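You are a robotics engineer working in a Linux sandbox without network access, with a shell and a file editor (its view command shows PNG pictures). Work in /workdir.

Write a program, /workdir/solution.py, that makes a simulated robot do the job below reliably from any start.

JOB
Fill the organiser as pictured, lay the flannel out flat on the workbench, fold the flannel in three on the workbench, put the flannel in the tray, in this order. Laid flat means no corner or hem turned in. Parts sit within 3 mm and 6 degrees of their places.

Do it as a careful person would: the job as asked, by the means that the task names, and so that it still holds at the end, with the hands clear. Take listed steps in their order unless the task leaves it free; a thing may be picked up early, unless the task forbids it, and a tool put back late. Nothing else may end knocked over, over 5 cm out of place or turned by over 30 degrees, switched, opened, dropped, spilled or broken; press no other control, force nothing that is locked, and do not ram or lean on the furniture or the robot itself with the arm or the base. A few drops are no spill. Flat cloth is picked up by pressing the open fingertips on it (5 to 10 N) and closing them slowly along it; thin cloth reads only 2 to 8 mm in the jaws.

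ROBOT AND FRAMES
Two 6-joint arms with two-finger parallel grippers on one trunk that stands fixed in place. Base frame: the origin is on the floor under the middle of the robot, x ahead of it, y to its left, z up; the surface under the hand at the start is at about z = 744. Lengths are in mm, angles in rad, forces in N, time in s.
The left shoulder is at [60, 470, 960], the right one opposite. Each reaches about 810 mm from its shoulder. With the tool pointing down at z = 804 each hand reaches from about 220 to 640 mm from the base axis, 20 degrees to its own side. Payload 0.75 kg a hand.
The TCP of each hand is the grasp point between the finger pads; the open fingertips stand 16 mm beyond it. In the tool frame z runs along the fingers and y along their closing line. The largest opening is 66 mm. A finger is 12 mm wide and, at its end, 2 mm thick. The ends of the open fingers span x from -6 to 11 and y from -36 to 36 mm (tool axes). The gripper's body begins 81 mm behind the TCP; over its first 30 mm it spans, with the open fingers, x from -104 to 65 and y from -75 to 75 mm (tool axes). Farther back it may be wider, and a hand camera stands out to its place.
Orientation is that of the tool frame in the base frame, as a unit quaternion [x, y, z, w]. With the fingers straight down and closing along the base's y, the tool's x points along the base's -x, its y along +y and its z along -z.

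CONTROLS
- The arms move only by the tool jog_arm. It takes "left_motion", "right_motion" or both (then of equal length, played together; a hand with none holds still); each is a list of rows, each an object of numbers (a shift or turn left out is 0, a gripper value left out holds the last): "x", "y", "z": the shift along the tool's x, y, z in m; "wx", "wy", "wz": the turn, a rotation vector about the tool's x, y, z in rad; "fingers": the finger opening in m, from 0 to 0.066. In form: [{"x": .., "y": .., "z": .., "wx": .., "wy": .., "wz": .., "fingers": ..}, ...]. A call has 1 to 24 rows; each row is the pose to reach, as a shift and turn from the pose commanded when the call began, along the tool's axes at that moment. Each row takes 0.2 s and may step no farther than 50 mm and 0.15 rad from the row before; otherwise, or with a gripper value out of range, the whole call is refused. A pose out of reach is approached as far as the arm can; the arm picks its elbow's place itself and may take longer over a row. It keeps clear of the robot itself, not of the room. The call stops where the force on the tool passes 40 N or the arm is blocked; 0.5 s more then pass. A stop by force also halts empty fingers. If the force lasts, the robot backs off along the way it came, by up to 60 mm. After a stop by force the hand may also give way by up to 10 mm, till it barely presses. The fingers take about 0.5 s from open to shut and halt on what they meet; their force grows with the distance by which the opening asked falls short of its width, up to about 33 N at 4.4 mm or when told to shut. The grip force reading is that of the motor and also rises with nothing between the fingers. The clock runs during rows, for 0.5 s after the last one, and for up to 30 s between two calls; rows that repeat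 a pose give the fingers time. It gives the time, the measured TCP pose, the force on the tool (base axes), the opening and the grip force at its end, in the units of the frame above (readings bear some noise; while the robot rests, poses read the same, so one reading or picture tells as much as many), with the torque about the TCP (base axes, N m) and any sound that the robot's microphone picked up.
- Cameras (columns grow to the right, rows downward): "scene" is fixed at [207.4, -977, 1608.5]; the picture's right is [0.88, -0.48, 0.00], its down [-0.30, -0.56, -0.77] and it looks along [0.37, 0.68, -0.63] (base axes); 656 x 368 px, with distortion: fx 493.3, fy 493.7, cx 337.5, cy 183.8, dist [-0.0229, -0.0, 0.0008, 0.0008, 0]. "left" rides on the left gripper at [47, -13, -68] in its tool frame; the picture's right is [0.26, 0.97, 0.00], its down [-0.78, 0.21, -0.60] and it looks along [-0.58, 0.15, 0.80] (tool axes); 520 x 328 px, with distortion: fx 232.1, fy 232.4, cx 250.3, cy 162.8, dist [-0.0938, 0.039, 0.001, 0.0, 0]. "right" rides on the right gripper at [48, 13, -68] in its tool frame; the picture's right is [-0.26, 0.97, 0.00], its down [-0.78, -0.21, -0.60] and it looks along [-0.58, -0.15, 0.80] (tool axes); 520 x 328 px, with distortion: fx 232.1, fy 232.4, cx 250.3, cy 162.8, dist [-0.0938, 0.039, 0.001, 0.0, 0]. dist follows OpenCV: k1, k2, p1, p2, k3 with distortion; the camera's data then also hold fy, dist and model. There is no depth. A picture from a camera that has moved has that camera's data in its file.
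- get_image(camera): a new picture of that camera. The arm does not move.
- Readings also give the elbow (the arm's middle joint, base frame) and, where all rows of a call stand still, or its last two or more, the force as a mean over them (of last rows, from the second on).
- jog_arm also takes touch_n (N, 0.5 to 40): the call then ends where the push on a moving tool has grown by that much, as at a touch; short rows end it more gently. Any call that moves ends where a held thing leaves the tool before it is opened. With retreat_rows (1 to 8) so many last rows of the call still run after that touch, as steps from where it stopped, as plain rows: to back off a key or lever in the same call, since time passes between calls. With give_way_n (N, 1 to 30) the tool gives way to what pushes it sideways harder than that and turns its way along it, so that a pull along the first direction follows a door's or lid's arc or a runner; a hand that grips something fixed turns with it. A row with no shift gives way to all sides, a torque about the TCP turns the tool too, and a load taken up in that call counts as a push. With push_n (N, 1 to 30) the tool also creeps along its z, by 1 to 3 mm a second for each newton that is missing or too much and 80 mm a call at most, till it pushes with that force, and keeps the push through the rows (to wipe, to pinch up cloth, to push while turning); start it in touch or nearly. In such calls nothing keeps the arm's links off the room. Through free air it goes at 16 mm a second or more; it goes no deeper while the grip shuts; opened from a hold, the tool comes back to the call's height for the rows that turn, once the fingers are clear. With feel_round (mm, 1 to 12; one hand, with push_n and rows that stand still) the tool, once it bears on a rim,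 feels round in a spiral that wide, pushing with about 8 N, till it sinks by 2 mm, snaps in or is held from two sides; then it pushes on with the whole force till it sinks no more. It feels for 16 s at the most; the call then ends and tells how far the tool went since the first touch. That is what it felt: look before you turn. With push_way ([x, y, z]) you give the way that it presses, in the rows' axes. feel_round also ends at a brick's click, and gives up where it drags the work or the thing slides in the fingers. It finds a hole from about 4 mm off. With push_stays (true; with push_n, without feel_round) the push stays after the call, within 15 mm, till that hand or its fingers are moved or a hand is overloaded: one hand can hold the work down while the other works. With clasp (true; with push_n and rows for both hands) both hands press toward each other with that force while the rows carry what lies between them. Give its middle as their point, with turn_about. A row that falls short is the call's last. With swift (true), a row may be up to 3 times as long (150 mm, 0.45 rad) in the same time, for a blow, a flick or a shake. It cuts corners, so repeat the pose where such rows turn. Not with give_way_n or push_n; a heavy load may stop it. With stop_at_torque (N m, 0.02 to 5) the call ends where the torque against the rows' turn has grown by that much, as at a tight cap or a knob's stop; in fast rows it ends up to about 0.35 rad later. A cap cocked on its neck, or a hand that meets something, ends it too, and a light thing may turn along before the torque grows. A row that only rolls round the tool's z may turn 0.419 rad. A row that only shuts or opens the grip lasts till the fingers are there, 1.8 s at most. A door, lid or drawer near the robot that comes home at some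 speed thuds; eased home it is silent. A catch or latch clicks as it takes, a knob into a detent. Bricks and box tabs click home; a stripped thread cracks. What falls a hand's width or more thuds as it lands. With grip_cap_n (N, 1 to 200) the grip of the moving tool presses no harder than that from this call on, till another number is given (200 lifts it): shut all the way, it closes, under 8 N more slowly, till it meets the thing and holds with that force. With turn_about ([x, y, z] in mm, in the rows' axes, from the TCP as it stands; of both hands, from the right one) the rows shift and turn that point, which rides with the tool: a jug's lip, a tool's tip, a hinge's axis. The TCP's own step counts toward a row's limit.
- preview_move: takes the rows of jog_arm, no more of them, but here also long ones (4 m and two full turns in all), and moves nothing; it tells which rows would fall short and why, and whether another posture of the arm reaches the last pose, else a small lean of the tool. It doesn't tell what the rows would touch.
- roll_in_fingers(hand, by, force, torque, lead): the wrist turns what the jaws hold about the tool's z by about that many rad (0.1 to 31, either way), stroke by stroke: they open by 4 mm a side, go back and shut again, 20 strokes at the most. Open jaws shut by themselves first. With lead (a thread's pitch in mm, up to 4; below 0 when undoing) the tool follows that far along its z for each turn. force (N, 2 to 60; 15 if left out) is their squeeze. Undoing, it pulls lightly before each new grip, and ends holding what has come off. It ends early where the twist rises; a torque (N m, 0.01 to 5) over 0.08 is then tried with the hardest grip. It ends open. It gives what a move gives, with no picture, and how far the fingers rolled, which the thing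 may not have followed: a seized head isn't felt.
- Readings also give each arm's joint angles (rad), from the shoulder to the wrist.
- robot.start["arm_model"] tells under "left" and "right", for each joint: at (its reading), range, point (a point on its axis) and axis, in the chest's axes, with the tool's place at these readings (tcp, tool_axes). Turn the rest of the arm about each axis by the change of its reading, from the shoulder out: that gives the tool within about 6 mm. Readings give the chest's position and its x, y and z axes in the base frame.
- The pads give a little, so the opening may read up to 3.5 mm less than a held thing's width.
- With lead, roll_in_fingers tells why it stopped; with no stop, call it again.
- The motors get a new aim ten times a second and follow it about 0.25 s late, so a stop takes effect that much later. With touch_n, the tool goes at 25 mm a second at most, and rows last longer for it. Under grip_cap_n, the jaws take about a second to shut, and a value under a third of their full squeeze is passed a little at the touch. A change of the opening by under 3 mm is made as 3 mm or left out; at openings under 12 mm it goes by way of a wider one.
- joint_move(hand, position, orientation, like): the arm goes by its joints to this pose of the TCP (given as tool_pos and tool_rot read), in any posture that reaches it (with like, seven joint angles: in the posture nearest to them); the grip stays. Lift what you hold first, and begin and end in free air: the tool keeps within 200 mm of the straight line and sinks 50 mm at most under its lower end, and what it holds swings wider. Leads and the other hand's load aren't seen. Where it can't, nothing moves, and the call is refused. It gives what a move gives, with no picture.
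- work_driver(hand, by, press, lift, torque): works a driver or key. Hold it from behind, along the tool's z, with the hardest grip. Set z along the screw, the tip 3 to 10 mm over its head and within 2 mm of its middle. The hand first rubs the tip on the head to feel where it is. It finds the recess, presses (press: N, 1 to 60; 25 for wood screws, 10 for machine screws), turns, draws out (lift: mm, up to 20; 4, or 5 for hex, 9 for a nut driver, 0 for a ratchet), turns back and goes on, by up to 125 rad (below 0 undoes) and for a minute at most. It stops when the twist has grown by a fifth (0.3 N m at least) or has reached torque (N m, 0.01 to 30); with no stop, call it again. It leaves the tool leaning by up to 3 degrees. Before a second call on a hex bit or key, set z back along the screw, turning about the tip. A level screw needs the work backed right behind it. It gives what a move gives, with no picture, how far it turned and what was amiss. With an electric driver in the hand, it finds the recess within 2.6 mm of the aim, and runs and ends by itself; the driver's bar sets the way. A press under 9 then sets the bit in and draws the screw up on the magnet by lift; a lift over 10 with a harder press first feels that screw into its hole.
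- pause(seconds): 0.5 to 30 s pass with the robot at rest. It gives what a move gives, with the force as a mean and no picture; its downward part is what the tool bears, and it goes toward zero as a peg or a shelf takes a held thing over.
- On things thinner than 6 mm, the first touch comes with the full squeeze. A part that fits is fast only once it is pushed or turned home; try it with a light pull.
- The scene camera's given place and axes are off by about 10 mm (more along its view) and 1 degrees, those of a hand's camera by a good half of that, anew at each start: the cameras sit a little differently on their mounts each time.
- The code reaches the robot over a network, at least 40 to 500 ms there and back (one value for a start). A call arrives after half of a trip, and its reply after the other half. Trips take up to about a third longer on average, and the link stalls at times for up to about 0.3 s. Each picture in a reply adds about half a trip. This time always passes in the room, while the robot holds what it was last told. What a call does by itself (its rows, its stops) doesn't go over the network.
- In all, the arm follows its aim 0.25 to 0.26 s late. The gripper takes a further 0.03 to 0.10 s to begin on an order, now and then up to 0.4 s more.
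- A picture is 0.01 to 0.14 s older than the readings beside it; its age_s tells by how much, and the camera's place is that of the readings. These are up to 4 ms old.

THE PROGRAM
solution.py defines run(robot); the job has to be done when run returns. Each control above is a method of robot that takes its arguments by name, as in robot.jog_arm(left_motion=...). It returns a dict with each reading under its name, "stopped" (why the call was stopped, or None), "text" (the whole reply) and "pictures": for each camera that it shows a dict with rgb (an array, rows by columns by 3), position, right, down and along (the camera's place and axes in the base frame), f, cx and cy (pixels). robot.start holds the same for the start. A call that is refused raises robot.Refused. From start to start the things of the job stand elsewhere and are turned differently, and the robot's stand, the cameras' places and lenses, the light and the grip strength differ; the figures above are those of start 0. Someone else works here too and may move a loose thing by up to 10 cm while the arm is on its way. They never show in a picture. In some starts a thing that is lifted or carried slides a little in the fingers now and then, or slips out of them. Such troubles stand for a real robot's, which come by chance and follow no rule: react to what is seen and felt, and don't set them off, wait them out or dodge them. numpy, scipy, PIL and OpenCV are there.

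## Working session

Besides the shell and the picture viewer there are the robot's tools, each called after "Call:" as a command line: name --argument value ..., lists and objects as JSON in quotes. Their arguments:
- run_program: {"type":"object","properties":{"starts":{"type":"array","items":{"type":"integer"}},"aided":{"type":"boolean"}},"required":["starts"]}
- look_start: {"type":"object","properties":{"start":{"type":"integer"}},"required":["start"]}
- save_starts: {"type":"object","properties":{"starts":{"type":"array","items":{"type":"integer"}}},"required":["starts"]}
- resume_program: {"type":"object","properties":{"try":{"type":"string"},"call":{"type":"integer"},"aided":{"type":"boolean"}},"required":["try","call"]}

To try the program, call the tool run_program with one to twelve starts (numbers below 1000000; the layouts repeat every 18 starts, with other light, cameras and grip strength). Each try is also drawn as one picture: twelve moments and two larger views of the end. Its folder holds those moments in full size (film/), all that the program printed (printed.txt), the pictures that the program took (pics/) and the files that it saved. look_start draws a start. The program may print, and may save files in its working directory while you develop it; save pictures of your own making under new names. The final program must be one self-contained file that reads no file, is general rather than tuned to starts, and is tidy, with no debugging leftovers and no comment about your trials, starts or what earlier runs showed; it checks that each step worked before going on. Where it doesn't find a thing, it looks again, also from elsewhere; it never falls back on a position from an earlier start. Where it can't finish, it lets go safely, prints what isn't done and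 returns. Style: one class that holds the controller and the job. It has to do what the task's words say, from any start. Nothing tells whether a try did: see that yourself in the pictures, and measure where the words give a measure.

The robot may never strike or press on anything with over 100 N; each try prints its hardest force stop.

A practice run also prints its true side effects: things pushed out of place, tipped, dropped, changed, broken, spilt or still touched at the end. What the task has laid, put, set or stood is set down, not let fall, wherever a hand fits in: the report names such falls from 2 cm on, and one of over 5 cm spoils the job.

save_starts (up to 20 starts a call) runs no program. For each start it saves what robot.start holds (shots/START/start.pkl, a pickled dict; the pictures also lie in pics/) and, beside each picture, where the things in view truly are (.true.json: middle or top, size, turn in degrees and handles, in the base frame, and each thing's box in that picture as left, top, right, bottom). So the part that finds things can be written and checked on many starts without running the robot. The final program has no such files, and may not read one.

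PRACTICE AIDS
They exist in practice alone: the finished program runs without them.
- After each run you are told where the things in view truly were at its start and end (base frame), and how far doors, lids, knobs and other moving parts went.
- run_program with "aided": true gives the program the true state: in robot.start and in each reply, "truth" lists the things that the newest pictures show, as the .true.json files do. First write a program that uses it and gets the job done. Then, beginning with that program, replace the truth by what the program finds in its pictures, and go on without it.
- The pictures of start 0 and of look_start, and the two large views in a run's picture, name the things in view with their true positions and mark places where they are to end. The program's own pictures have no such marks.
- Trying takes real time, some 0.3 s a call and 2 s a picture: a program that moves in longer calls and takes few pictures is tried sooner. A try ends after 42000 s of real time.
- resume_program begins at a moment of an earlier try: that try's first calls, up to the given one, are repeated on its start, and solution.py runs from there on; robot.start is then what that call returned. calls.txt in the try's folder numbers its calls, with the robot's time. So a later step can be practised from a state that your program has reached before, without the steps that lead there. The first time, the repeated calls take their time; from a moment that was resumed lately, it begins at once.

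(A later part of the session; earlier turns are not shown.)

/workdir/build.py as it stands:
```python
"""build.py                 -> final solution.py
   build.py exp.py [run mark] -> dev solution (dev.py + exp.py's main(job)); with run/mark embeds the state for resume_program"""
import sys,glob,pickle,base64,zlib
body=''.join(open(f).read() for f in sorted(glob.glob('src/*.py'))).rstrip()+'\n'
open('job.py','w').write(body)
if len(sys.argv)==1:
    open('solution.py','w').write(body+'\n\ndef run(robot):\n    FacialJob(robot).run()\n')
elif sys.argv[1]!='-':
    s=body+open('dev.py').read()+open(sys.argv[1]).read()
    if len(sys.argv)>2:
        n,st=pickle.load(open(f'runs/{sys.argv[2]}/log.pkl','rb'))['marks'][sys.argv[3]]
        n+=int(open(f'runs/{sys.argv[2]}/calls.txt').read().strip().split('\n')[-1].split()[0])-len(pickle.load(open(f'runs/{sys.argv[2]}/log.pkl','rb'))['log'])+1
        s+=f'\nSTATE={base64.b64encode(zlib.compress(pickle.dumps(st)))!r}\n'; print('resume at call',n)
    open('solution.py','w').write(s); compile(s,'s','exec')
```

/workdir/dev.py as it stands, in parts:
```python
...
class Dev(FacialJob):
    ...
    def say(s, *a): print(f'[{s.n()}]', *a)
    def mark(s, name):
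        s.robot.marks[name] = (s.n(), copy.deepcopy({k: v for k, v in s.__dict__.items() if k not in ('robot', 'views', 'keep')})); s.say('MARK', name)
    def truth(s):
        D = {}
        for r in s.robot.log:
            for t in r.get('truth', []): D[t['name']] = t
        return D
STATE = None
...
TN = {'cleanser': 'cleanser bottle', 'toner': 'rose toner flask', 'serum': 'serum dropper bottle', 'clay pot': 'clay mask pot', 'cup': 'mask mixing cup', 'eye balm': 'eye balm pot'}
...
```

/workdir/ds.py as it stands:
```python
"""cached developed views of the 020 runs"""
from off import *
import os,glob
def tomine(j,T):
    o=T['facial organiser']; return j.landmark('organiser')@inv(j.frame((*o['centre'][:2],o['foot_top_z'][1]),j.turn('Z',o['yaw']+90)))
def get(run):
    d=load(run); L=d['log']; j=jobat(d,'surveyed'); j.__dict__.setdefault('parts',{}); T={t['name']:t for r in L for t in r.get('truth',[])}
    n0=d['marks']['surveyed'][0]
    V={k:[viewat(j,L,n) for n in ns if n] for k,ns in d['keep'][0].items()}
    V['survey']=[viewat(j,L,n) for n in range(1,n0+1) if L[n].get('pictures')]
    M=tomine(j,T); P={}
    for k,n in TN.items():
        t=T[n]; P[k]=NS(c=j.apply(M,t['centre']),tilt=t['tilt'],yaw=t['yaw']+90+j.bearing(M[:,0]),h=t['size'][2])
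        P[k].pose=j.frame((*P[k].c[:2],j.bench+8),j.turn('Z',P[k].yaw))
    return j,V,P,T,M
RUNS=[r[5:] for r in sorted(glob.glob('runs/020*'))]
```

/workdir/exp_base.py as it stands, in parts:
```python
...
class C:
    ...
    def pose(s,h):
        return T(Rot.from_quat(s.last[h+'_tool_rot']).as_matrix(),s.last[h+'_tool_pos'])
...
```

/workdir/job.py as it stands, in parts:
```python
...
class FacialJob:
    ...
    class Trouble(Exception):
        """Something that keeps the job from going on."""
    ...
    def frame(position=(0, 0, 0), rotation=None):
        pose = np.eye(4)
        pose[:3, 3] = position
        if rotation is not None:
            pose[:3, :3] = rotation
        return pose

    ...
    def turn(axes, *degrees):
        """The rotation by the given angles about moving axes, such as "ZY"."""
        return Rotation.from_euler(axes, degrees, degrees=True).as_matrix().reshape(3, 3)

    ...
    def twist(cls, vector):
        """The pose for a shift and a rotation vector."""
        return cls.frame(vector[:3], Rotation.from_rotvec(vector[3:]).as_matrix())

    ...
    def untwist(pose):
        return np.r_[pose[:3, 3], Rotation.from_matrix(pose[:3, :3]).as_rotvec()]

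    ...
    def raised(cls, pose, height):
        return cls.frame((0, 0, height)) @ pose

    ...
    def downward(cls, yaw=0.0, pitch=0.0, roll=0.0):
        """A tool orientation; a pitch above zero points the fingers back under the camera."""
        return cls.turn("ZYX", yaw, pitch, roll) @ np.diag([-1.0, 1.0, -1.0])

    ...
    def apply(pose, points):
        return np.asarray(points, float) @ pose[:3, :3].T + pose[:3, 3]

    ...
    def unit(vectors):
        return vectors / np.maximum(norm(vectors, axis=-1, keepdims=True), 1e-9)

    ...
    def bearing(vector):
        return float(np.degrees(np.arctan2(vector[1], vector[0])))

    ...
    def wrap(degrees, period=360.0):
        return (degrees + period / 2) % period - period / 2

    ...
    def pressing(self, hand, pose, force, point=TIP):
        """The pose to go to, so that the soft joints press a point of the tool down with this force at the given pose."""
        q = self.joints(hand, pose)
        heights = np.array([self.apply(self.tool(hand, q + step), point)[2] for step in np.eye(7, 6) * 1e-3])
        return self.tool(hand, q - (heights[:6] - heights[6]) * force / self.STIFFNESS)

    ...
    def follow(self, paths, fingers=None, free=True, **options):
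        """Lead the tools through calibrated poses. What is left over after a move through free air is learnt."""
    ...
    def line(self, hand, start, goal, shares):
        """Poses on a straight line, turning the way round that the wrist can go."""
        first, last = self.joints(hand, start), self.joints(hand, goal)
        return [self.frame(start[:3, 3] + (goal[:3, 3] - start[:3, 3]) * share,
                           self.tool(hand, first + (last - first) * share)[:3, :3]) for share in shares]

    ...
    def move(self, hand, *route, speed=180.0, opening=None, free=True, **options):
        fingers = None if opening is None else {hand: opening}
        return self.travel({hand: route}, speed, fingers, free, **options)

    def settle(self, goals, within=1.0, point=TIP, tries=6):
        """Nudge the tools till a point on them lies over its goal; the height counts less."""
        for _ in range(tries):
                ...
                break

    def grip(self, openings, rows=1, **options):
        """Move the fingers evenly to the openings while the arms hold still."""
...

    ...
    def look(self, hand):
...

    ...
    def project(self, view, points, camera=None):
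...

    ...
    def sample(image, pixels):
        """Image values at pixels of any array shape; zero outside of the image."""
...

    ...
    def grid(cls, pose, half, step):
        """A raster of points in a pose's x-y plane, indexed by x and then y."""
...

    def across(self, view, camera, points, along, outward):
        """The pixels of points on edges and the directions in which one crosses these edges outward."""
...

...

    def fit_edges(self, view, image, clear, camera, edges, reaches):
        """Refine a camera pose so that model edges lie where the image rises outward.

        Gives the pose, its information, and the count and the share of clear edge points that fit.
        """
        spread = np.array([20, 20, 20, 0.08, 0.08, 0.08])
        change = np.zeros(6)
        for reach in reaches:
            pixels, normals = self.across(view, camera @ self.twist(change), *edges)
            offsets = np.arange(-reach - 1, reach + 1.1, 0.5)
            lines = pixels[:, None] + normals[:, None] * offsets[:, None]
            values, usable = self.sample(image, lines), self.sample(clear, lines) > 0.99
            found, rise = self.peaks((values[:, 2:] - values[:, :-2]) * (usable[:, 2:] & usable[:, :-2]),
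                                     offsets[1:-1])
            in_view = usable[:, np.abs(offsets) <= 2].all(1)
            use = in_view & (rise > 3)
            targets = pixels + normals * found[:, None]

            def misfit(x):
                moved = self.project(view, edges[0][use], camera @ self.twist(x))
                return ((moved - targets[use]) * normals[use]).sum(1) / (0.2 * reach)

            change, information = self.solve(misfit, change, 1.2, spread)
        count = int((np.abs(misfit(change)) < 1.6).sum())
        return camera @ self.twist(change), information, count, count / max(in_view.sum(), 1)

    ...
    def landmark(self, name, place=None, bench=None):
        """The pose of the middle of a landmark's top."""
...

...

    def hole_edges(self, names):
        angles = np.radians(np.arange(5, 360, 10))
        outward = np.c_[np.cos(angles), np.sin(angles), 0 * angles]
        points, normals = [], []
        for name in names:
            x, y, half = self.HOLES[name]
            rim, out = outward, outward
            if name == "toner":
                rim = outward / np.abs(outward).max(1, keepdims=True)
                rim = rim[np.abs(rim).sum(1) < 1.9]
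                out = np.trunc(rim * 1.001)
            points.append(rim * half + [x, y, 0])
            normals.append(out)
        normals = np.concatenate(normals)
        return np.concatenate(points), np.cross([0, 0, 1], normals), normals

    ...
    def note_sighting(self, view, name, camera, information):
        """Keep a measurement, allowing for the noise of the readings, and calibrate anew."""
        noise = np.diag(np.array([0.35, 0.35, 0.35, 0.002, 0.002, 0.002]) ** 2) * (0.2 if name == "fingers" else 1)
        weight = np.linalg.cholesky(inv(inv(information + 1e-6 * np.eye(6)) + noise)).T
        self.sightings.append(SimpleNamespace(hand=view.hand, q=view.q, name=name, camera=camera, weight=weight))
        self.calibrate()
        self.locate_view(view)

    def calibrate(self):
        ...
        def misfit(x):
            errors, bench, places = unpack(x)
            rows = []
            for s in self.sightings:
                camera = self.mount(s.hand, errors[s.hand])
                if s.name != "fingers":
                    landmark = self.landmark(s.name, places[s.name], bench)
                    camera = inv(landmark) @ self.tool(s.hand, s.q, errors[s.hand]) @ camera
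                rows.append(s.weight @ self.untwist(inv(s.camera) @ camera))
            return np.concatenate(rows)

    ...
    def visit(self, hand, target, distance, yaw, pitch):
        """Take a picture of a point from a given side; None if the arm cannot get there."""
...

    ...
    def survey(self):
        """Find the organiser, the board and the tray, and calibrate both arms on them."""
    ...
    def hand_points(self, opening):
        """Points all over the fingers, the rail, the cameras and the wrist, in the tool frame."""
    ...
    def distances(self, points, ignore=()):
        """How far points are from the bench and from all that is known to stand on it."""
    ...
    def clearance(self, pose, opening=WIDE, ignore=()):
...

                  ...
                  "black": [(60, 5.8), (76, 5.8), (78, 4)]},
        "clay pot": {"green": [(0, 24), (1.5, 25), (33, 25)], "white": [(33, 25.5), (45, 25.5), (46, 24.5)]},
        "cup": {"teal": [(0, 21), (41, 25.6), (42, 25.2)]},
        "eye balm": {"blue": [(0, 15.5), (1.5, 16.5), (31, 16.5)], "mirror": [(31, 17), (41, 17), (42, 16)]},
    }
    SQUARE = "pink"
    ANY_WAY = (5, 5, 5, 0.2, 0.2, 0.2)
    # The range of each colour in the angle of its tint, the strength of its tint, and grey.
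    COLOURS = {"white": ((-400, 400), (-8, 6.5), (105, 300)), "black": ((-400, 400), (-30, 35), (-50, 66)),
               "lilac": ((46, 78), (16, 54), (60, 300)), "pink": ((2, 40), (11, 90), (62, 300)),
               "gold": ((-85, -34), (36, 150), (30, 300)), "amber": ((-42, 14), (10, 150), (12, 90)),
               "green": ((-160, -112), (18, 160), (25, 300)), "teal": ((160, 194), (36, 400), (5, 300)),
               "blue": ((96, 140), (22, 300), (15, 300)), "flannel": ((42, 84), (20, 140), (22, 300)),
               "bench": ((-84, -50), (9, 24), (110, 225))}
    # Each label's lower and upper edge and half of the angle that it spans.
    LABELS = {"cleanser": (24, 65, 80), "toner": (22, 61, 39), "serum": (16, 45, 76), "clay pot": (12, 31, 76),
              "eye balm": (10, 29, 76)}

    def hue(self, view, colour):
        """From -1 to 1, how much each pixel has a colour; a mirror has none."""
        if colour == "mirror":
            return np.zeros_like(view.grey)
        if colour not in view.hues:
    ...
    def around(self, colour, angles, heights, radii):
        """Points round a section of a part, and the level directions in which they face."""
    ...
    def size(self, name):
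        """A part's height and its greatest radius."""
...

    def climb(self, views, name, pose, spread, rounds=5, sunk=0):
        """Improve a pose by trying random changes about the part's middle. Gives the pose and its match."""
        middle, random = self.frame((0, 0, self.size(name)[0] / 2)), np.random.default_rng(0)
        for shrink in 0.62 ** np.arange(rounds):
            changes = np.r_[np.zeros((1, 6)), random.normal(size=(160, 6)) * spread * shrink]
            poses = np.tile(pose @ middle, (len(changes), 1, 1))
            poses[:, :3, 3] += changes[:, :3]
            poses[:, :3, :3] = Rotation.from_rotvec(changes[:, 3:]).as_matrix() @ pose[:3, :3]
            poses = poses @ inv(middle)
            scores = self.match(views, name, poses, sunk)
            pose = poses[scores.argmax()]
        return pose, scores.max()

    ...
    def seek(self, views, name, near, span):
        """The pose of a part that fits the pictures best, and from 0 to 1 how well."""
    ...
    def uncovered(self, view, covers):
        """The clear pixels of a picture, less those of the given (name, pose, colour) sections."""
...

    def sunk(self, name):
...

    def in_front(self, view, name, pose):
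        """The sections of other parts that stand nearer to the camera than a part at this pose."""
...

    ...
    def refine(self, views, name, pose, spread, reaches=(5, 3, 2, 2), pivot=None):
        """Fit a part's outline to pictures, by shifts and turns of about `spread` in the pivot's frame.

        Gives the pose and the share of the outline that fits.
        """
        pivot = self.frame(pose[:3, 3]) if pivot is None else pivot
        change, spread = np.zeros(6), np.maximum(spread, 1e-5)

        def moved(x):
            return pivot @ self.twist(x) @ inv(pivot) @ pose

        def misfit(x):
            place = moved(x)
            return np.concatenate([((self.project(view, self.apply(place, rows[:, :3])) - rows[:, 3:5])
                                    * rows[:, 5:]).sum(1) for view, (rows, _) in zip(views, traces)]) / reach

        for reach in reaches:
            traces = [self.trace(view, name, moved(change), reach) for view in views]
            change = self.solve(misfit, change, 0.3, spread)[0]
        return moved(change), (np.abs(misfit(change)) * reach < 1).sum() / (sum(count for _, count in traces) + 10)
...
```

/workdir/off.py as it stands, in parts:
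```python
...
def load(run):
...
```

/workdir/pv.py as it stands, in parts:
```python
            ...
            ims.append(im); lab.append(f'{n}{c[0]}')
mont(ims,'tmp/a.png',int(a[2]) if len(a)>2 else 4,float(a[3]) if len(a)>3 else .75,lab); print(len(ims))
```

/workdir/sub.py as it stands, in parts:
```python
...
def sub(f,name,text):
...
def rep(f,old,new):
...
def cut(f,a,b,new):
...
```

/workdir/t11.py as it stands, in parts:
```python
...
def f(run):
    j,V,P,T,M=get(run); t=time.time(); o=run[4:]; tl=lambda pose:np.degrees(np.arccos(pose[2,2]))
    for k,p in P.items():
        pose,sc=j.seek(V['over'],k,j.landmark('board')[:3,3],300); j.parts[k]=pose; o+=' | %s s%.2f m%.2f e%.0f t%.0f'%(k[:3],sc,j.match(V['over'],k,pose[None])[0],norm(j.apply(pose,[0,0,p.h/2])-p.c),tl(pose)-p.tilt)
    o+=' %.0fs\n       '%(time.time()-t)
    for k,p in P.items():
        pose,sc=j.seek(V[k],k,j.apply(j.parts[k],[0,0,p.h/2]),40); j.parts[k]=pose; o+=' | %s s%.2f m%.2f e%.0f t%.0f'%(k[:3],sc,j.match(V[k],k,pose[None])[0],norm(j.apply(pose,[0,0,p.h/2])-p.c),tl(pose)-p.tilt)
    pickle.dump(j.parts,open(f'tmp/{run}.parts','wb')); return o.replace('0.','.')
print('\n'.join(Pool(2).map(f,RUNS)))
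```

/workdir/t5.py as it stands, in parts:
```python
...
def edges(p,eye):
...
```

```bash
cd /workdir && python3 - <<'E'
from sub import *
sub('50','skin','''
    def skin(self, name):
        """Patches of points all over a part, as (colour, weight, points, normals)."""
        patches, sections = [], list(self.SHAPES[name].items())
        shares, angles = (np.arange(48) + 0.5) / 48, np.arange(48) * 137.5
        for (colour, rings), above in itertools.zip_longest(sections, sections[1:]):
            heights, radii = np.array(rings, float).T
            low, high = max(heights[0], self.sunk(name)), heights[-1]
            z = low + shares * (high - low)
            patches.append((colour, 2 * radii.max() * (high - low),
                            *self.around(colour, angles, z, np.interp(z, heights, radii))))
            for z, inner, outer, way in [(high, above[1][0][1] if above else 0, radii[-1], 1),
                                         (0, 0, radii[0] * (low == 0), -1)]:
                if outer > inner:
                    points = self.around(colour, angles, z, np.sqrt(inner ** 2 + shares * (outer ** 2 - inner ** 2)))[0]
                    patches.append((colour, outer ** 2 - inner ** 2, points, np.tile([0.0, 0, way], (48, 1))))
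        return [patch for patch in patches if patch[0] != "mirror"]
''')
sub('50','match','''
    def match(self, views, name, poses):
        """For each pose, from -1 to 1, how well the pictures show the part's colours where it would be.

        Its other colours and its label's white count a little, as they may cover any spot.
        """
        total, count = np.zeros((2, len(poses)))
        turns = poses[:, :3, :3].transpose(0, 2, 1)
        covers = [*self.SHAPES[name]] + ["white"] * (name in self.LABELS)
        for colour, weight, points, normals in self.skin(name):
            points, normals = points @ turns + poses[:, None, :3, 3], normals @ turns
            for view in views:
                if (name, colour) not in view.hues:
                    view.hues[name, colour] = view.clear * (0.2 + np.max(
                        [self.hue(view, other) - 0.7 * (other != colour) for other in covers], axis=0))
                facing = np.maximum((self.unit(view.camera[:3, 3] - points) * normals).sum(-1), 0)
                facing *= weight * (0.3 if colour == "white" else 1)
                total += (facing * self.sample(view.hues[name, colour], self.project(view, points))).sum(1)
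                count += facing.sum(1)
        return total / count - 0.2
''')
rep('50','rounds=5, sunk=0)','rounds=5)'); rep('50','poses, sunk)','poses)')
rep('50','''"gold": ((-85, -34), (36, 150), (30, 300)), "amber": ((-42, 14), (10, 150), (12, 90)),''','''"gold": ((-90, -25), (26, 150), (30, 300)), "amber": ((-48, 22), (6, 150), (8, 105)),''')
rep('50','''"white": ((-400, 400), (-8, 6.5), (105, 300)), "black": ((-400, 400), (-30, 35), (-50, 66)),''','''"white": ((-400, 400), (-8, 7), (95, 300)), "black": ((-400, 400), (-30, 45), (-50, 80)),''')
rep('50','''covers = [*self.SHAPES[name]] + ["white"]''','''covers = [colour for colour in self.SHAPES[name] if colour != "mirror"] + ["white"]''')
E
python3 build.py - ; export OMP_NUM_THREADS=1 OPENBLAS_NUM_THREADS=1; python3 t11.py | grep start
cat > t12.py <<'E'
from ds import *
acc={}
for run in RUNS:
    j,V,P,T,M=get(run); j.parts=pickle.load(open(f'tmp/{run}.parts','rb'))
    for k in j.LABELS:
        p=P[k]
        if p.tilt: continue
        c,R=next(iter(j.SHAPES[k].items())); pose=j.frame(j.parts[k][:3,3],p.pose[:3,:3])
        pts,nn=j.around(c,np.arange(0,360,1.)[None],np.arange(R[-1][0],0,-.5)[:,None],R[1][1])
        for v in V[k]:
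            e=j.refine([v],k,pose,[2,2,0,0,0,0],(3,2))[0]; W=j.apply(e,pts); px=j.project(v,W)
            w=np.maximum((j.unit(v.camera[:3,3]-W)*(nn@e[:3,:3].T)).sum(-1)-.15,0)**2*j.sample(j.uncovered(v,j.in_front(v,k,e)),px)
            a=acc.setdefault(k,[0,1e-9]); a[0]=a[0]+w[...,None]*j.sample(v.rgb,px); a[1]=a[1]+w[...,None]
im=np.vstack([a[0]/a[1] for a in acc.values()])[...,::-1].clip(0,255).astype(np.uint8); im=cv2.resize(im,None,fx=3,fy=1.5)
for a in range(0,360,20): cv2.putText(im,str(a-180),(a*3-10,10),0,.35,(0,0,255)); im[::6,a*3]=(0,255,255)
cv2.imwrite('tmp/a.png',im); pickle.dump(acc,open('tmp/labels.pkl','wb'))
E
python3 t12.py
```

```text
start18 | cle s.88 m.88 e3 t0 | ton s.68 m.17 e4 t5 | ser s.68 m.55 e2 t0 | cla s.78 m.73 e3 t1 | cup s.65 m.18 e1 t2 | eye s.71 m.47 e2 t1 5s
start19 | cle s.87 m.85 e1 t0 | ton s.86 m.61 e1 t0 | ser s.79 m.40 e0 t1 | cla s.74 m.77 e2 t1 | cup s.85 m.76 e1 t1 | eye s.70 m-.01 e1 t1 6s
start21 | cle s.71 m.41 e3 t-1 | ton s.82 m.60 e3 t0 | ser s.68 m.45 e2 t0 | cla s.77 m.68 e3 t1 | cup s.84 m.75 e2 t2 | eye s.65 m.31 e2 t0 6s
start23 | cle s.89 m.89 e2 t0 | ton s.85 m.63 e1 t0 | ser s.71 m.50 e1 t0 | cla s.75 m.73 e3 t1 | cup s.84 m.69 e2 t1 | eye s.65 m.12 e2 t1 5s
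start26 | cle s.81 m.61 e1 t0 | ton s.80 m.51 e4 t-2 | ser s.67 m.44 e1 t0 | cla s.76 m.76 e1 t1 | cup s.80 m.49 e1 t1 | eye s.68 m.68 e3 t1 5s
start27 | cle s.66 m.69 e2 t0 | ton s.87 m.61 e1 t0 | ser s.65 m.45 e1 t0 | cla s.80 m.56 e2 t2 | cup s.69 m.34 e4 t-0 | eye s.16 m.01 e45 t98 6s
start33 | cle s.89 m.71 e3 t0 | ton s.81 m.55 e1 t0 | ser s.72 m.57 e1 t0 | cla s.78 m.80 e2 t1 | cup s.87 m.86 e2 t2 | eye s.49 m.67 e7 t-77 6s
start34 | cle s.85 m.85 e2 t0 | ton s.79 m.61 e1 t0 | ser s.72 m.50 e1 t1 | cla s.78 m.78 e1 t1 | cup s.87 m.77 e1 t1 | eye s.71 m.14 e1 t1 5s
```

View /workdir/tmp/a.png

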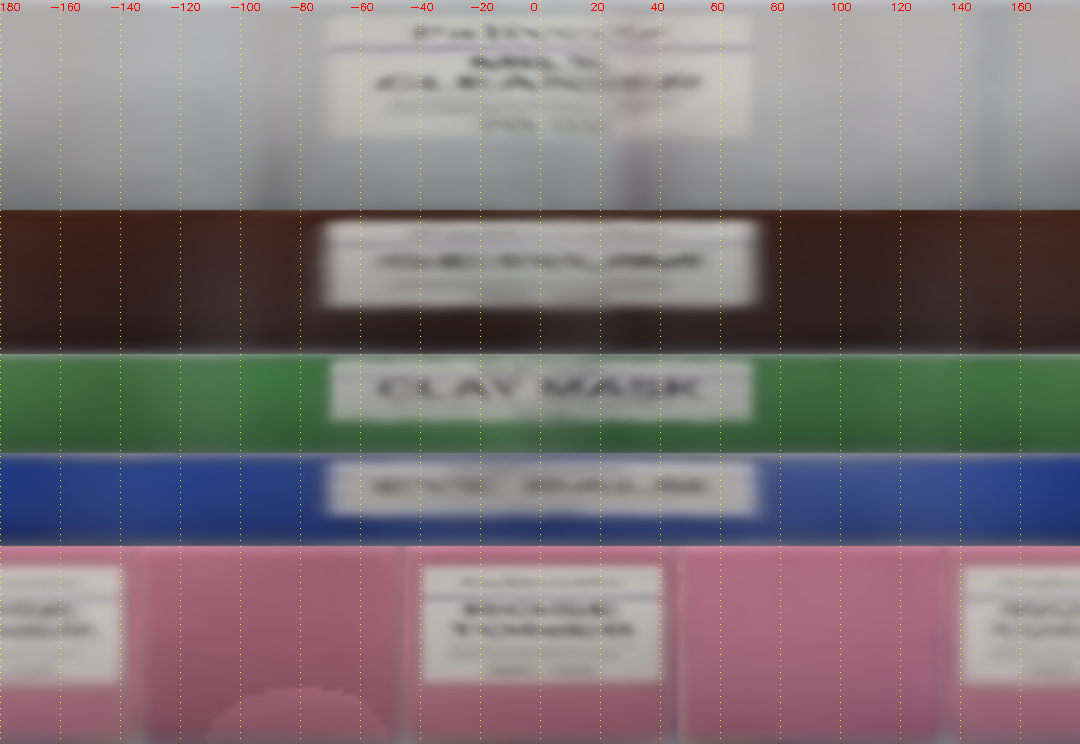

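```bash
cd /workdir && python3 - <<'E'
from sub import *
cut('50','    # Each label','    def hue','''    # Labels and their print as boxes: lower and upper edge, half of the angle spanned, and how much lighter they are.
    LABELS = {"cleanser": [(24.5, 65, 72, 0.07), (53.3, 54.7, 72, -0.2), (57, 61, 33, -0.18), (47, 51.5, 18, -0.3),
                           (40, 44.5, 42, -0.3), (31, 37, 36, -0.1), (26, 30, 16, -0.15)],
              "toner": [(20.5, 59.5, 40, 0.3), (20.5, 59.5, 181, 0.3), (20.5, 59.5, 140, -0.3)],
              "serum": [(15.5, 44.5, 73, 1.0)], "clay pot": [(10.5, 31, 72, 0.55)], "eye balm": [(10, 28.5, 73, 0.7)]}

''')
sub('50','read_label','''
    def read_label(self, views, name, pose):
        """Turn a part's pose about its axis till its label faces -x. Also gives the doubt, in degrees."""
        colour, rings = next(iter(self.SHAPES[name].items()))
        angles = np.arange(360.0)
        z = np.arange(self.sunk(name) + 3, self.LABELS[name][0][1] - 1.5, 0.5)[:, None]
        model = sum(lighter * ((low <= z) & (z < high) & (np.abs(angles - 180) <= half))
                    for low, high, half, lighter in self.LABELS[name])
        model = cv2.GaussianBlur(model, (0, 0), 2, sigmaY=1.6)
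        points, normals = self.around(colour, angles, z, rings[1][1])
        misfit = np.zeros(360)

        def turned(seen, pattern):
            return np.fft.irfft((np.fft.rfft(seen) * np.fft.rfft(pattern).conj()).sum(0))

        for view in views:
            place = self.refine([view], name, pose, (1, 1, 0, 0, 0, 0), (3, 2))[0]
            spots = self.apply(place, points)
            pixels = self.project(view, spots)
            toward = self.unit((self.apply(inv(place), view.camera[:3, 3]) - points) * [1, 1, 0])
            weight = (np.clip((toward * normals).sum(-1) - 0.25, 0, 0.5)
                      * self.sample(self.uncovered(view, self.in_front(view, name, place)), pixels))
            seen, pattern = np.log(self.sample(view.rgb, pixels).min(-1) + 20), model
            if colour == "white":
                shade = [cv2.blur(image, (1, 31)) for image in (seen * weight, weight + 1e-6, model)]
                seen, pattern = (seen - shade[0] / shade[1]).clip(-0.3, 0.2), model - shade[2]
            else:
                paper = np.clip(1.6 - np.hypot(*(self.sample(tint, pixels) for tint in (view.red, view.blue))) / 18, 0, 1)
                seen = paper * np.clip((seen - 4.3) * 2.5, 0, 1) * model.max()
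            misfit += (turned(weight, pattern ** 2) - 2 * turned(weight * seen, pattern)) / (pattern ** 2).sum()
        best = misfit.argmin()
        doubt = np.abs(self.wrap(angles - best, 180 if colour == self.SQUARE else 360))[misfit < misfit[best] + 0.004]
        return pose @ self.frame(rotation=self.turn("Z", round(best / 90) * 90 if colour == self.SQUARE else best)), doubt.max()
''')
E
python3 build.py - ; cat > t13.py <<'E'
from ds import *
for run in RUNS:
    j,V,P,T,M=get(run); j.parts=pickle.load(open(f'tmp/{run}.parts','rb')); o=run[4:]
    for k in j.LABELS:
        p=P[k]; o+=' | '+k[:3]
        if p.tilt: continue
        for vs in [V[k]]+[[v] for v in V[k]]:
            pose,d=j.read_label(vs,k,j.parts[k]); o+=' %d(%d)'%(round(j.wrap(j.bearing(pose[:,0])-p.yaw,180 if k=='toner' else 360)),d)
    print(o)
E
python3 t13.py
```

```text
start18 | cle -2(2) 68(101) -3(2) 7(25) | ton | ser 0(2) -59(100) 1(3) -1(3) | cla -2(2) -4(2) 1(3) 72(97) | eye 0(2) 37(90) -2(3) 3(3)
start19 | cle 2(2) 80(103) 5(2) 43(103) | ton 1(1) 1(2) 1(9) 1(4) | ser | cla -2(2) -4(2) 1(3) -21(99) | eye 6(3) 8(3) -3(93) 12(14)
start21 | cle | ton 0(2) 0(9) 0(2) 0(2) | ser -1(2) 82(94) -3(3) -1(3) | cla 0(2) 3(2) -48(100) -3(2) | eye 4(2) 6(3) 26(91) 2(3)
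start23 | cle -3(2) -6(102) -3(2) 8(5) | ton -1(2) -1(7) -1(2) | ser -2(2) 80(96) -2(4) -2(2) | cla 1(2) -2(3) 4(2) -61(96) | eye 4(3) 0(4) 6(3) 165(40)
start26 | cle -3(2) 71(106) 108(120) -14(136) | ton | ser -2(3) -22(107) -27(17) 0(2) | cla 0(2) 38(97) -2(2) 2(3) | eye -1(2) 37(87) -3(3) 2(3)
start27 | cle -4(3) -8(99) 108(105) -45(105) | ton 0(2) 0(2) 0(3) 0(10) | ser -2(3) 84(109) -25(16) 1(2) | cla -2(2) -3(2) -1(3) -12(97) | eye 0(3) -3(14) 6(6) -3(4)
start33 | cle -3(2) 71(103) -3(2) -10(18) | ton 0(1) 0(2) 0(11) 0(2) | ser 0(2) 1(3) 0(2) -64(98) | cla -3(3) -4(3) 1(3) 72(97) | eye
start34 | cle -3(2) -10(103) -3(2) 8(4) | ton -1(2) -1(11) -1(2) -1(2) | ser -3(2) 79(99) -3(4) -2(2) | cla 1(2) 4(2) 23(95) -2(3) | eye 0(3) 4(3) -30(85) -3(3)
```

```bash
cd /workdir && python3 - <<'E'
import pickle,numpy as np
a=pickle.load(open('tmp/labels.pkl','rb'))['cleanser']; im=np.log((a[0]/a[1]).min(-1)+20); z=np.arange(70,0,-.5)
c=im[:,165:195].mean(1); print(' '.join('%g:%d'%(z[i],100*(c[i]-c[14])) for i in range(6,104,2)))
from sub import *
rep('50','''(53.3, 54.7, 72, -0.2), (57, 61, 33, -0.18), (47, 51.5, 18, -0.3),
                           (40, 44.5, 42, -0.3), (31, 37, 36, -0.1), (26, 30, 16, -0.15)]''','''(53.3, 54.7, 72, -0.2), (57, 61, 43, -0.18), (47, 51.5, 23, -0.3),
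                           (40.5, 45, 55, -0.3), (31, 37, 50, -0.07), (26, 30, 20, -0.15)]''')
rep('50','(10.5, 31, 72, 0.55)','(10.5, 31, 70, 1.0)'); rep('50','(10, 28.5, 73, 0.7)','(10, 28.5, 70, 1.0)')
E
python3 build.py -; python3 t13.py | sed -E 's/-?[0-9]+\([0-9]{2,3}\)/./g'
```

```text
67:-6 66:-5 65:-2 64:0 63:0 62:-1 61:-6 60:-11 59:-13 58:-10 57:-5 56:-4 55:-6 54:-7 53:-7 52:-9 51:-15 50:-22 49:-24 48:-20 47:-14 46:-10 45:-11 44:-17 43:-23 42:-24 41:-19 40:-12 39:-7 38:-6 37:-7 36:-10 35:-11 34:-11 33:-11 32:-11 31:-12 30:-15 29:-17 28:-18 27:-16 26:-14 25:-14 24:-15 23:-17 22:-19 21:-20 20:-21 19:-22
start18 | cle 0(1) . 1(1) -4(4) | ton | ser 0(2) . 1(3) -1(3) | cla -2(2) -2(2) -1(3) . | eye 0(2) . 1(3) 0(2)
start19 | cle 0(1) 1(2) -3(2) . | ton 1(1) 1(2) 1(9) 1(4) | ser | cla -1(2) -2(2) -1(3) . | eye 5(3) 5(3) . .
start21 | cle | ton 0(2) 0(9) 0(2) 0(2) | ser -1(2) . -3(3) -1(3) | cla 0(2) 1(2) . -1(2) | eye 4(2) 3(3) . 5(3)
start23 | cle -1(1) . 0(1) -3(3) | ton -1(2) -1(7) -1(2) | ser -2(2) . -2(4) -2(2) | cla 1(2) 0(3) 2(2) . | eye 3(2) 3(4) 3(2) .
start26 | cle -1(1) . . . | ton | ser -2(3) . . 0(2) | cla 0(2) . 0(2) 0(3) | eye -1(2) . 0(3) -1(3)
start27 | cle -1(1) . . . | ton 0(2) 0(2) 0(3) . | ser -2(3) . . 1(2) | cla -2(2) -1(2) -3(3) . | eye 1(3) . 3(6) 0(4)
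start33 | cle -1(1) . 0(1) -5(5) | ton 0(1) 0(2) . 0(2) | ser 0(2) 1(3) 0(2) . | cla -2(2) -2(3) -1(3) . | eye
start34 | cle 0(1) . 0(1) -3(3) | ton -1(2) . -1(2) -1(2) | ser -3(2) . -3(4) -2(2) | cla 1(2) 2(2) . 0(2) | eye 0(2) 1(3) . 0(3)
```

```bash
cd /workdir && cat > src/60_fill.py <<'E'

    # ------------------------------------------------------------------ filling the organiser

    # The height on each part at which the fingertips hold it, and their squeeze.
    GRIPS = {"cleanser": (40, 22), "toner": (38, 22), "serum": (29, 22), "clay pot": (26, 22), "cup": (27, 11),
             "eye balm": (24, 22)}
    GAP = 5.0

    def middle(self, name):
        return self.apply(self.parts[name], (0, 0, self.size(name)[0] / 2))

    def seat(self, name):
        """The pose of a part that sits in its hole with the label to the front."""
        return self.landmark("organiser") @ self.frame((*self.HOLES[name][:2], -self.HOLE_DEPTH))

    @staticmethod
    def tilt(pose):
        return np.degrees(np.arccos(np.clip(pose[2, 2], -1, 1)))

    def gape(self, name):
        """The opening at which the fingers pass a part."""
        return min(2 * (self.size(name)[1] + self.GAP), self.WIDE)

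    def circle(self, target, distance, yaws, pitch):
        """Pictures of a point from several sides, beginning with the side nearest to the wrist's turn."""
        now = self.wrap(self.bearing(-self.tool("left")[:, 0]) + 45) - 45
        yaws = yaws if abs(yaws[0] - now) < abs(yaws[-1] - now) else yaws[::-1]
        return [view for view in [self.visit("left", target, distance, yaw, pitch) for yaw in yaws] if view]

    def find_parts(self):
        """Look over the board, and then farther afield, till every part's place is known."""
        views = []
        for spot in [(-85, 30), (-60, 130), (-70, -170), (110, 100), (110, -170), (0, -400)]:
            missing = [name for name in self.HOLES if name not in self.parts]
            if not missing:
                break
            target = self.apply(self.landmark("board"), (*spot, 20))
            views = views[-2:] + self.circle(target, 360, (70, -10, -90, -160), 8)
            for name in missing:
                pose, share = self.seek(views, name, target, 280)
                if share > 0.45:
                    self.parts[name] = pose

    def review_parts(self, views):
        """Forget the loose parts that the pictures show to be gone from their places."""
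        for name in set(self.parts) - set(self.seated):
            shown = [view for view in views if self.sample(
                self.uncovered(view, self.in_front(view, name, self.parts[name])),
                self.project(view, self.middle(name)[None]))[0] > 0.99]
            if shown and max(self.match([view], name, self.parts[name][None])[0] for view in shown) < -0.15:
                del self.parts[name]

    def inspect(self, name):
        """Measure a part's pose and its label's direction from close by."""
        for attempt in range(5):
            self.find_parts()
            if name not in self.parts:
                break
            target = self.middle(name)
            views = self.circle(target, 190, np.array([75, -40, -150]) + 15 * (attempt % 3), -8)
            if len(views) < 3:
                views += self.circle(target, 200, (20, -100), 5)
            pose, share = self.seek(views, name, target, 120)
            self.parts[name] = pose
            if share < 0.45:
                del self.parts[name]
            self.review_parts(views)
            if name in self.parts and norm(self.middle(name) - target) < 30 and (
                    attempt > 1 or len(self.parts) == len(self.HOLES)):
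                if self.tilt(pose) < 4:
                    pose = self.frame(pose[:3, 3], self.turn("Z", self.bearing(pose[:, 0])))
                    pose = self.refine(views, name, pose, (3, 3, 3, 0, 0, 0.1), (3, 2))[0]
                self.parts[name] = self.read_label(views, name, pose)[0] if name in self.LABELS else pose
                return
        raise self.Trouble(f"the {name} was not found")

    def hold(self, name, spin, lean=0.0):
        """The pose of the gripping tool in a part's frame."""
        height = self.GRIPS[name][0] - 5 * (abs(lean) > 25)
        return self.frame((0, 0, height), self.downward(spin, lean)) @ self.frame([0, 0, 4 * (abs(lean) > 25)] - self.TIP)

    def room(self, name, tool):
        """The least clearance of the open hand on its way down to a part; below zero if the arm cannot go there."""
        poses = [tool @ self.frame((0, 0, -back)) for back in (0, 25, 60)]
        if not all(self.reaches("left", pose) for pose in poses + [self.raised(tool, 70)]):
            return -100
        return min(self.clearance(pose, self.gape(name), [name]) for pose in poses[:2])

    def part_points(self, name):
        return np.concatenate([self.around(colour, np.arange(0, 360, 15), *np.array(rings).T[..., None])[0].reshape(-1, 3)
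                               for colour, rings in self.SHAPES[name].items()])

    def held(self, view, name, grasp):
        """Measure the pose of a held part in the tool frame; None if it is not there."""
        if abs(self.arms["left"].opening - 2 * self.size(name)[1] + 3) > 7:
            return None
        tool = self.tool("left")
        pose, pivot = tool @ grasp, tool @ self.frame(self.TIP)
        for _ in range(2):
            fitted, share = self.refine([view], name, pose, (4, 0.6, 5, 0.015, 0.15, 0.03), (10, 6, 4, 2, 2), pivot)
            self.say('held', name, round(share, 2), self.untwist(inv(grasp) @ inv(tool) @ fitted) * [1, 1, 1, 57, 57, 57], self.arms["left"].opening)
            if share > 0.45:
                return inv(tool) @ fitted
            pose = self.climb([view], name, pose, np.array([4, 4, 7, 0.15, 0.15, 0]), 7)[0]
        return None

    def pick(self, name, hold):
        """Take a last look at a part and grip it. Gives its pose in the tool frame, or None."""
        reach = self.size(name)[0] - self.GRIPS[name][0] + 28 if self.tilt(self.parts[name]) < 45 else 55
        above = self.parts[name] @ hold @ self.frame((0, 0, -reach))
        rise = max(self.bench + self.HEADROOM + 17 - above[2, 3], 0)
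        if self.move("left", self.raised(above, rise), above, opening=self.gape(name)):
            return None
        view = self.look("left")
        pose, share = self.refine([view], name, self.parts[name], (3, 3, 0, 0, 0, 0.03), (6, 4, 2, 2))
        self.say('last look', round(share, 2), (pose - self.parts[name])[:3, 3])
        if share < 0.4:
            return None
        self.settle({"left": pose @ hold @ self.frame((0, 0, -reach))}, 1.5, tries=2)
        if self.move("left", pose @ hold, speed=70):
            return None
        self.settle({"left": pose @ hold}, 0.7, tries=3)
        self.grip({"left": 0}, 3, grip_cap_n=self.GRIPS[name][1])
        return self.held(self.look("left"), name, inv(self.tool("left")) @ pose)

    def carry(self, name, grasp, goal):
        """Carry the held part to a pose, as low as what stands in the way allows. Tells whether it got there."""
        first, last = self.tool("left"), goal @ inv(grasp)
        points = np.r_[self.hand_points(self.arms["left"].opening), self.apply(grasp, self.part_points(name))]
        for height in max(first[2, 3] + 20, last[2, 3]) + np.arange(0, 130, 8):
            ends = [self.raised(pose, height - pose[2, 3]) for pose in (first, last)]
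            if all(self.distances(self.apply(pose, points), [name]).min() > 9
                   for pose in self.line("left", *ends, np.linspace(0, 1, 30))):
                break
        self.say('carry', round(height - first[2, 3]))
        return not (self.move("left", ends[0], speed=90) or self.move("left", ends[1], speed=150)
                    or self.move("left", last, speed=80))

    def let_go(self, name):
        """Open the fingers round a part and lift the hand clear."""
        self.grip({"left": max(self.gape(name), self.arms["left"].opening)}, 3)
        tool = self.tool("left")
        back = tool @ self.frame((0, 0, -45))
        self.move("left", back, self.raised(back, max(self.bench + self.HEADROOM + 25 - back[2, 3], 0)), speed=90)

    def stand_up(self, name):
        """Take a lying part aslant and set it upright on a free spot; lay down one that stands on its head."""
        pose = self.parts[name]
        if self.SQUARE not in self.SHAPES[name]:
            pose = self.parts[name] = pose @ self.frame(rotation=self.turn("Z", self.bearing(pose[2])))
        lying = self.tilt(pose) < 125
        holds = [self.hold(name, spin, way * (lean + 90 * (not lying))) for spin in range(0, 360, 90 if lying else 30)
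                 for way in (-1, 1) for lean in (34, 40, 46, 52, 58)]
        holds = sorted(((min(self.room(name, pose @ hold), 7), k, hold) for k, hold in enumerate(holds)),
                       key=lambda item: -item[0])[:8]
        spots = self.grid(self.landmark("board") @ self.frame((-70, 0, 0)), (70, 88), 11).reshape(-1, 3)
        space = np.min([self.distances(spots + [0, 0, z], [name, "bench", "board"]) for z in (12, 40)], axis=0)
        plans = []
        for _ in range(4):
            spot, free = spots[space.argmax()], space.max() - self.size(name)[1]
            space[norm(spots - spot, axis=1) < 30] = -1
            for spin, (room, _, hold) in itertools.product(range(0, 360, 20), holds):
                goal = self.frame(spot, self.turn("ZY", spin, 0 if lying else 90))
                goal = self.raised(goal, spot[2] - self.apply(goal, self.part_points(name))[:, 2].min())
                there = self.room(name, goal @ hold)
                plans.append((min(room, there / 2, free / 3) + min(there, free, 40) / 100, goal, hold))
        room, goal, hold = max(plans, key=lambda plan: plan[0])
        self.say('stand', name, round(room, 1), self.apply(inv(self.landmark("board")), goal[:3, 3]), hold[:3, 2] * 10)
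        if room < 0:
            raise self.Trouble(f"the {name} lies where the hand cannot stand it up")
        grasp = self.pick(name, hold)
        if grasp is not None and self.carry(name, grasp, self.raised(goal, 14)):
            self.set_down(name, grasp, goal)

    def set_down(self, name, grasp, goal):
        """Lower the held part gently to a pose just below it."""
        grasp = self.held(self.look("left"), name, grasp)
        if grasp is not None:
            tool = goal @ inv(grasp)
            self.move("left", self.raised(tool, 4), speed=40)
            self.move("left", self.pressing("left", tool, 2), speed=15, free=False)
            self.parts[name] = goal

    def plan_hold(self, name):
        """A grip with room at both ends. Gives it and the turn that is then left to be made in the hole."""
        spins = np.arange(0, 360, 90 if self.SQUARE in self.SHAPES[name] else 10)
        here, there = (np.array([self.room(name, pose @ self.hold(name, spin)) for spin in spins])
                       for pose in (self.parts[name], self.seat(name)))
        left_over = self.wrap(spins - spins[:, None], 360)
        awry = np.abs(self.wrap(left_over, 180) * 10 if self.SQUARE in self.SHAPES[name] else left_over)
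        rooms = np.minimum(here[:, None], there)
        scores = (2 * np.minimum(rooms, 2.5) + np.minimum(rooms, 8) / 4 - np.abs(self.wrap(spins + 20)) / 150
                  - (name in self.LABELS) * ((awry > 0) + awry / 90))
        at = np.unravel_index(scores.argmax(), scores.shape)
        self.say('plan', name, spins[at[0]], spins[at[1]], round(here[at[0]], 1), round(there[at[1]], 1))
        if rooms[at] < -self.GAP:
            raise self.Trouble(f"the hand has no room to take the {name}")
        return self.hold(name, spins[at[0]]), left_over[at]

    def see_hole(self, view, name, pose):
        """Where a picture shows a hole's rim beside the held part: the shift from its known place, or None."""
        organiser = self.landmark("organiser")
        covers = [(other, place, colour) for other, place in {**self.parts, name: pose}.items()
                  for colour in self.SHAPES[other]]
        clear, camera = self.uncovered(view, covers), inv(organiser) @ view.camera
        planar = np.array([5, 5, 1e-3, 1e-6, 1e-6, 1e-6])
        empty = [other for other in self.HOLES if other not in self.seated]
        for names, reaches in ((empty, (7, 4)), ([name], (3, 2))):
            camera, _, count, share = self.fit_edges(view, view.grey, clear, camera, self.hole_edges(names, 3), reaches,
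                                                     planar)
        shift = organiser[:3, :3] @ (inv(organiser) @ view.camera - camera)[:3, 3]
        self.say('hole', count, round(share, 2), shift)
        return shift if count > 12 and share > 0.5 else None

    def insert(self, name, grasp, spin):
        """Line the held part up with its hole by sight and lower it in. Tells whether it went in."""
        seat = self.seat(name) @ self.frame(rotation=self.turn("Z", spin))
        shift, nudges = np.zeros(3), [(0, 0), (0, 0), (0.9, 0), (-0.9, 0), (0, 0.9), (0, -0.9)]

        def tool_at(height, nudge=(0, 0)):
            return self.frame(shift + [*nudge, self.HOLE_DEPTH + height]) @ seat @ inv(grasp)

        def foot():
            return (self.tool("left") @ grasp - seat)[:3, 3] - shift - [0, 0, self.HOLE_DEPTH]

        for nudge in nudges:
            self.settle({"left": tool_at(12)}, 1.0, grasp[:3, 3], 3)
            view = self.look("left")
            grasp = self.held(view, name, grasp)
            shift = None if grasp is None else self.see_hole(view, name, self.tool("left") @ grasp)
            if shift is None:
                return False
            for height in (8, 5, 3):
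                self.follow({"left": [tool_at(height, nudge)]})
                self.say('  at', foot())
            self.settle({"left": tool_at(2.5, nudge)}, 0.35, grasp[:3, 3])
            self.say('  at', foot())
            self.follow({"left": [tool_at(height, nudge) for height in (1, -0.5, -2, -4)]}, free=False)
            self.say('  in', foot())
            if foot()[2] < -2.5:
                self.follow({"left": [tool_at(height) for height in np.linspace(-6, -self.HOLE_DEPTH - 2, 5)]}, free=False)
                grasp = self.held(self.look("left"), name, grasp)
                if grasp is None:
                    return False
                self.say('  down', foot())
                if foot()[2] < -self.HOLE_DEPTH / 2:
                    return True
            self.move("left", tool_at(12), speed=40)
        return False

    def check_seat(self, name):
        """Look at a part in its hole. Gives by how much its label has yet to turn, or None if it is not seated."""
        seat = self.parts[name] = self.seat(name)
        self.seated = list({*self.seated, name})
        views = self.circle(self.middle(name), 190, self.places["organiser"][2] + np.array([28, -28]), -6)
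        pose, share = self.refine(views, name, seat, (3, 3, 3, 0.05, 0.05, 0.05))
        self.say('seat', name, round(share, 2), (pose - seat)[:3, 3], round(self.tilt(pose), 1), len(views))
        if share < 0.45 or norm((pose - seat)[:3, 3]) > 4.5 or self.tilt(pose) > 5:
            self.seated.remove(name)
            return None
        if name not in self.LABELS:
            return 0.0
        pose, doubt = self.read_label(views, name, pose)
        self.say('label', round(self.bearing(seat[:, 0]) - self.bearing(pose[:, 0]), 1), doubt, 'true', self.wrap(self.truth()['facial organiser']['yaw'] - self.truth()[TN[name]]['yaw']))
        return self.wrap(self.bearing(seat[:, 0]) - self.bearing(pose[:, 0]), 180 if self.SQUARE in self.SHAPES[name] else 360)

    def turn_in_hole(self, name, angle):
        """Turn a seated round part by the angle, or as far as its neighbours leave room for."""
        seat, spins = self.seat(name), np.arange(-200, 150, 5)
        rooms = np.array([self.room(name, seat @ self.hold(name, spin)) for spin in spins])
        plans = [(min(rooms[np.abs(spins - first - turn / 2) <= abs(turn) / 2 + 2.5].min(), 3) + abs(turn) / 60
                  - abs(first + turn / 2 + 20) / 1000, first, turn)
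                 for turn in angle * np.array([1, 0.5, 0.34, 0.25]) for first in spins if -200 <= first + turn < 145]
        _, first, turn = max(plans)
        self.say('turn', first, turn, _)
        grasp = self.pick(name, self.hold(name, first))
        if grasp is not None:
            start = self.raised(self.tool("left") @ grasp, 1)
            self.follow({"left": [start @ self.frame(rotation=self.turn("Z", step)) @ inv(grasp)
                                  for step in np.linspace(0, turn, int(abs(turn) / 5) + 3)]}, free=False)
        self.let_go(name)

    def place(self, name):
        """Bring one part into its hole, beginning anew whenever a step has not worked."""
        for _ in range(7):
            self.inspect(name)
            self.say('inspected', name, self.middle(name), round(self.tilt(self.parts[name])))
            if self.tilt(self.parts[name]) > 40:
                self.stand_up(name)
                self.let_go(name)
                continue
            hold, spin = self.plan_hold(name)
            grasp = self.pick(name, hold)
            hover = self.raised(self.seat(name), self.HOLE_DEPTH + 12) @ self.frame(rotation=self.turn("Z", spin))
            went_in = grasp is not None and self.carry(name, grasp, hover) and self.insert(name, grasp, spin)
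            self.let_go(name)
            for turns in range(7 * went_in):
                angle = self.check_seat(name)
                if angle is None:
                    break
                if abs(angle) < 3 + turns / 3:
                    return
                self.turn_in_hole(name, angle)
        raise self.Trouble(f"the {name} would not go into its hole")
E
python3 - <<'E'
from sub import *
rep('40','def hole_edges(self, names):\n        angles = np.radians(np.arange(5, 360, 10))','def hole_edges(self, names, step=10):\n        angles = np.radians(np.arange(step / 2, 360, step))')
rep('30','camera, edges, reaches):','camera, edges, reaches, spread=(20, 20, 20, 0.08, 0.08, 0.08)):')
rep('30','''        spread = np.array([20, 20, 20, 0.08, 0.08, 0.08])
        change = np.zeros(6)
        for reach in reaches:
            pixels, normals = self.across(view, camera @ self.twist(change), *edges)''','''        change, spread = np.zeros(6), np.maximum(spread, 1e-5)

        def moved(x):
            return self.frame(camera[:3, 3]) @ self.twist(x) @ self.frame(rotation=camera[:3, :3])

        def misfit(x):
            gaps = self.project(view, edges[0][use], moved(x)) - targets[use]
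            return (gaps * normals[use]).sum(1) / (0.2 * reach)

        for reach in reaches:
            pixels, normals = self.across(view, moved(change), *edges)''')
cut('30','''
            def misfit(x):
                moved = self''','            change, information','')
rep('30','return camera @ self.twist(change), information,','return moved(change), information,')
rep('40','rows.append(s.weight @ self.untwist(inv(s.camera) @ camera))','rows.append(s.weight @ self.untwist(inv(s.camera) @ camera))')
rep('40','''weight = np.linalg.cholesky(inv(inv(information + 1e-6 * np.eye(6)) + noise)).T''','''weight = np.linalg.cholesky(inv(inv(information + 1e-6 * np.eye(6)) + noise)).T
        weight = weight @ np.kron(np.eye(2), camera[:3, :3])''')
rep('60','planar = np.array([5, 5, 1e-3, 1e-6, 1e-6, 1e-6])','planar = (5, 5, 0, 0, 0, 0)')
E
sed -n '/def fit_edges/,/return moved/p' src/30*; cat > e7.py <<'E'
def main(j):
    if not STATE: j.survey(); j.say(j.places,j.bench); j.mark('surveyed')
    j.__dict__.setdefault('parts',{})
    for name in j.HOLES:
        if name not in j.seated: j.place(name); j.mark(name)
E
python3 build.py e7.py 019_start7 surveyed
```

```text
    def fit_edges(self, view, image, clear, camera, edges, reaches, spread=(20, 20, 20, 0.08, 0.08, 0.08)):
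        """Refine a camera pose so that model edges lie where the image rises outward.

        Gives the pose, its information, and the count and the share of clear edge points that fit.
        """
        change, spread = np.zeros(6), np.maximum(spread, 1e-5)

        def moved(x):
            return self.frame(camera[:3, 3]) @ self.twist(x) @ self.frame(rotation=camera[:3, :3])

        def misfit(x):
            gaps = self.project(view, edges[0][use], moved(x)) - targets[use]
            return (gaps * normals[use]).sum(1) / (0.2 * reach)

        for reach in reaches:
            pixels, normals = self.across(view, moved(change), *edges)
            offsets = np.arange(-reach - 1, reach + 1.1, 0.5)
            lines = pixels[:, None] + normals[:, None] * offsets[:, None]
            values, usable = self.sample(image, lines), self.sample(clear, lines) > 0.99
            found, rise = self.peaks((values[:, 2:] - values[:, :-2]) * (usable[:, 2:] & usable[:, :-2]),
                                     offsets[1:-1])
            in_view = usable[:, np.abs(offsets) <= 2].all(1)
            use = in_view & (rise > 3)
            targets = pixels + normals * found[:, None]
            change, information = self.solve(misfit, change, 1.2, spread)
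        count = int((np.abs(misfit(change)) < 1.6).sum())
        return moved(change), information, count, count / max(in_view.sum(), 1)
resume at call 31
```

Call:
resume_program --try "019_start7" --call 31 --aided true

```text
start 7: the program ran to its end; ended at 738 s after 474 calls; force stops 0; side effects: none; picture: runs/021_start7/film.png
truly, at the start (base frame, mm): cleanser bottle middle [398.0, 316.0, 787.0], turned -89.0 degrees; rose toner flask middle [396.0, 466.0, 785.0], turned -89.0 degrees; serum dropper bottle middle [289.0, 447.0, 782.0], turned 126.0 degrees; clay mask pot middle [317.0, 389.0, 766.0], turned -89.0 degrees; mask mixing cup middle [286.0, 311.0, 764.0], turned -119.0 degrees; eye balm pot middle [321.0, 501.0, 764.0], turned 107.0 degrees; flannel middle [475.0, 96.0, 752.0], its own corners [[495.0, 3.0, 738.0], [488.0, 74.0, 738.0], [517.0, 278.0, 746.0], [619.0, 58.0, 739.0]], 41% lying open; workbench top [627.0, 49.0, 735.0], turned -89.0 degrees; cloth tray top [450.0, -217.0, 739.0], turned -94.0 degrees; tray middle [450.0, -217.0, 745.0], turned -94.0 degrees; facial kit board middle [432.0, 391.0, 739.0], turned -89.0 degrees; facial organiser middle [527.0, 392.0, 756.0], turned -89.0 degrees
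truly, at the end (base frame, mm): cleanser bottle middle [557.0, 458.0, 797.0], turned -86.0 degrees; rose toner flask middle [557.0, 393.0, 795.0], turned -88.0 degrees; serum dropper bottle middle [558.0, 327.0, 792.0], turned -88.0 degrees; clay mask pot middle [497.0, 457.0, 776.0], turned -87.0 degrees; mask mixing cup middle [498.0, 392.0, 774.0], turned 67.0 degrees; eye balm pot middle [497.0, 326.0, 774.0], turned -90.0 degrees; flannel middle [475.0, 96.0, 752.0], its own corners [[495.0, 3.0, 738.0], [488.0, 74.0, 738.0], [517.0, 278.0, 746.0], [619.0, 58.0, 739.0]], 41% lying open; workbench top [627.0, 49.0, 735.0], turned -89.0 degrees; cloth tray top [450.0, -217.0, 739.0], turned -94.0 degrees; facial kit board middle [432.0, 391.0, 739.0], turned -89.0 degrees; facial organiser middle [527.0, 392.0, 756.0], turned -89.0 degrees; facial leaflet middle [769.0, 386.0, 868.0], turned -100.0 degrees; tray middle [450.0, -217.0, 745.0], turned -94.0 degrees
```

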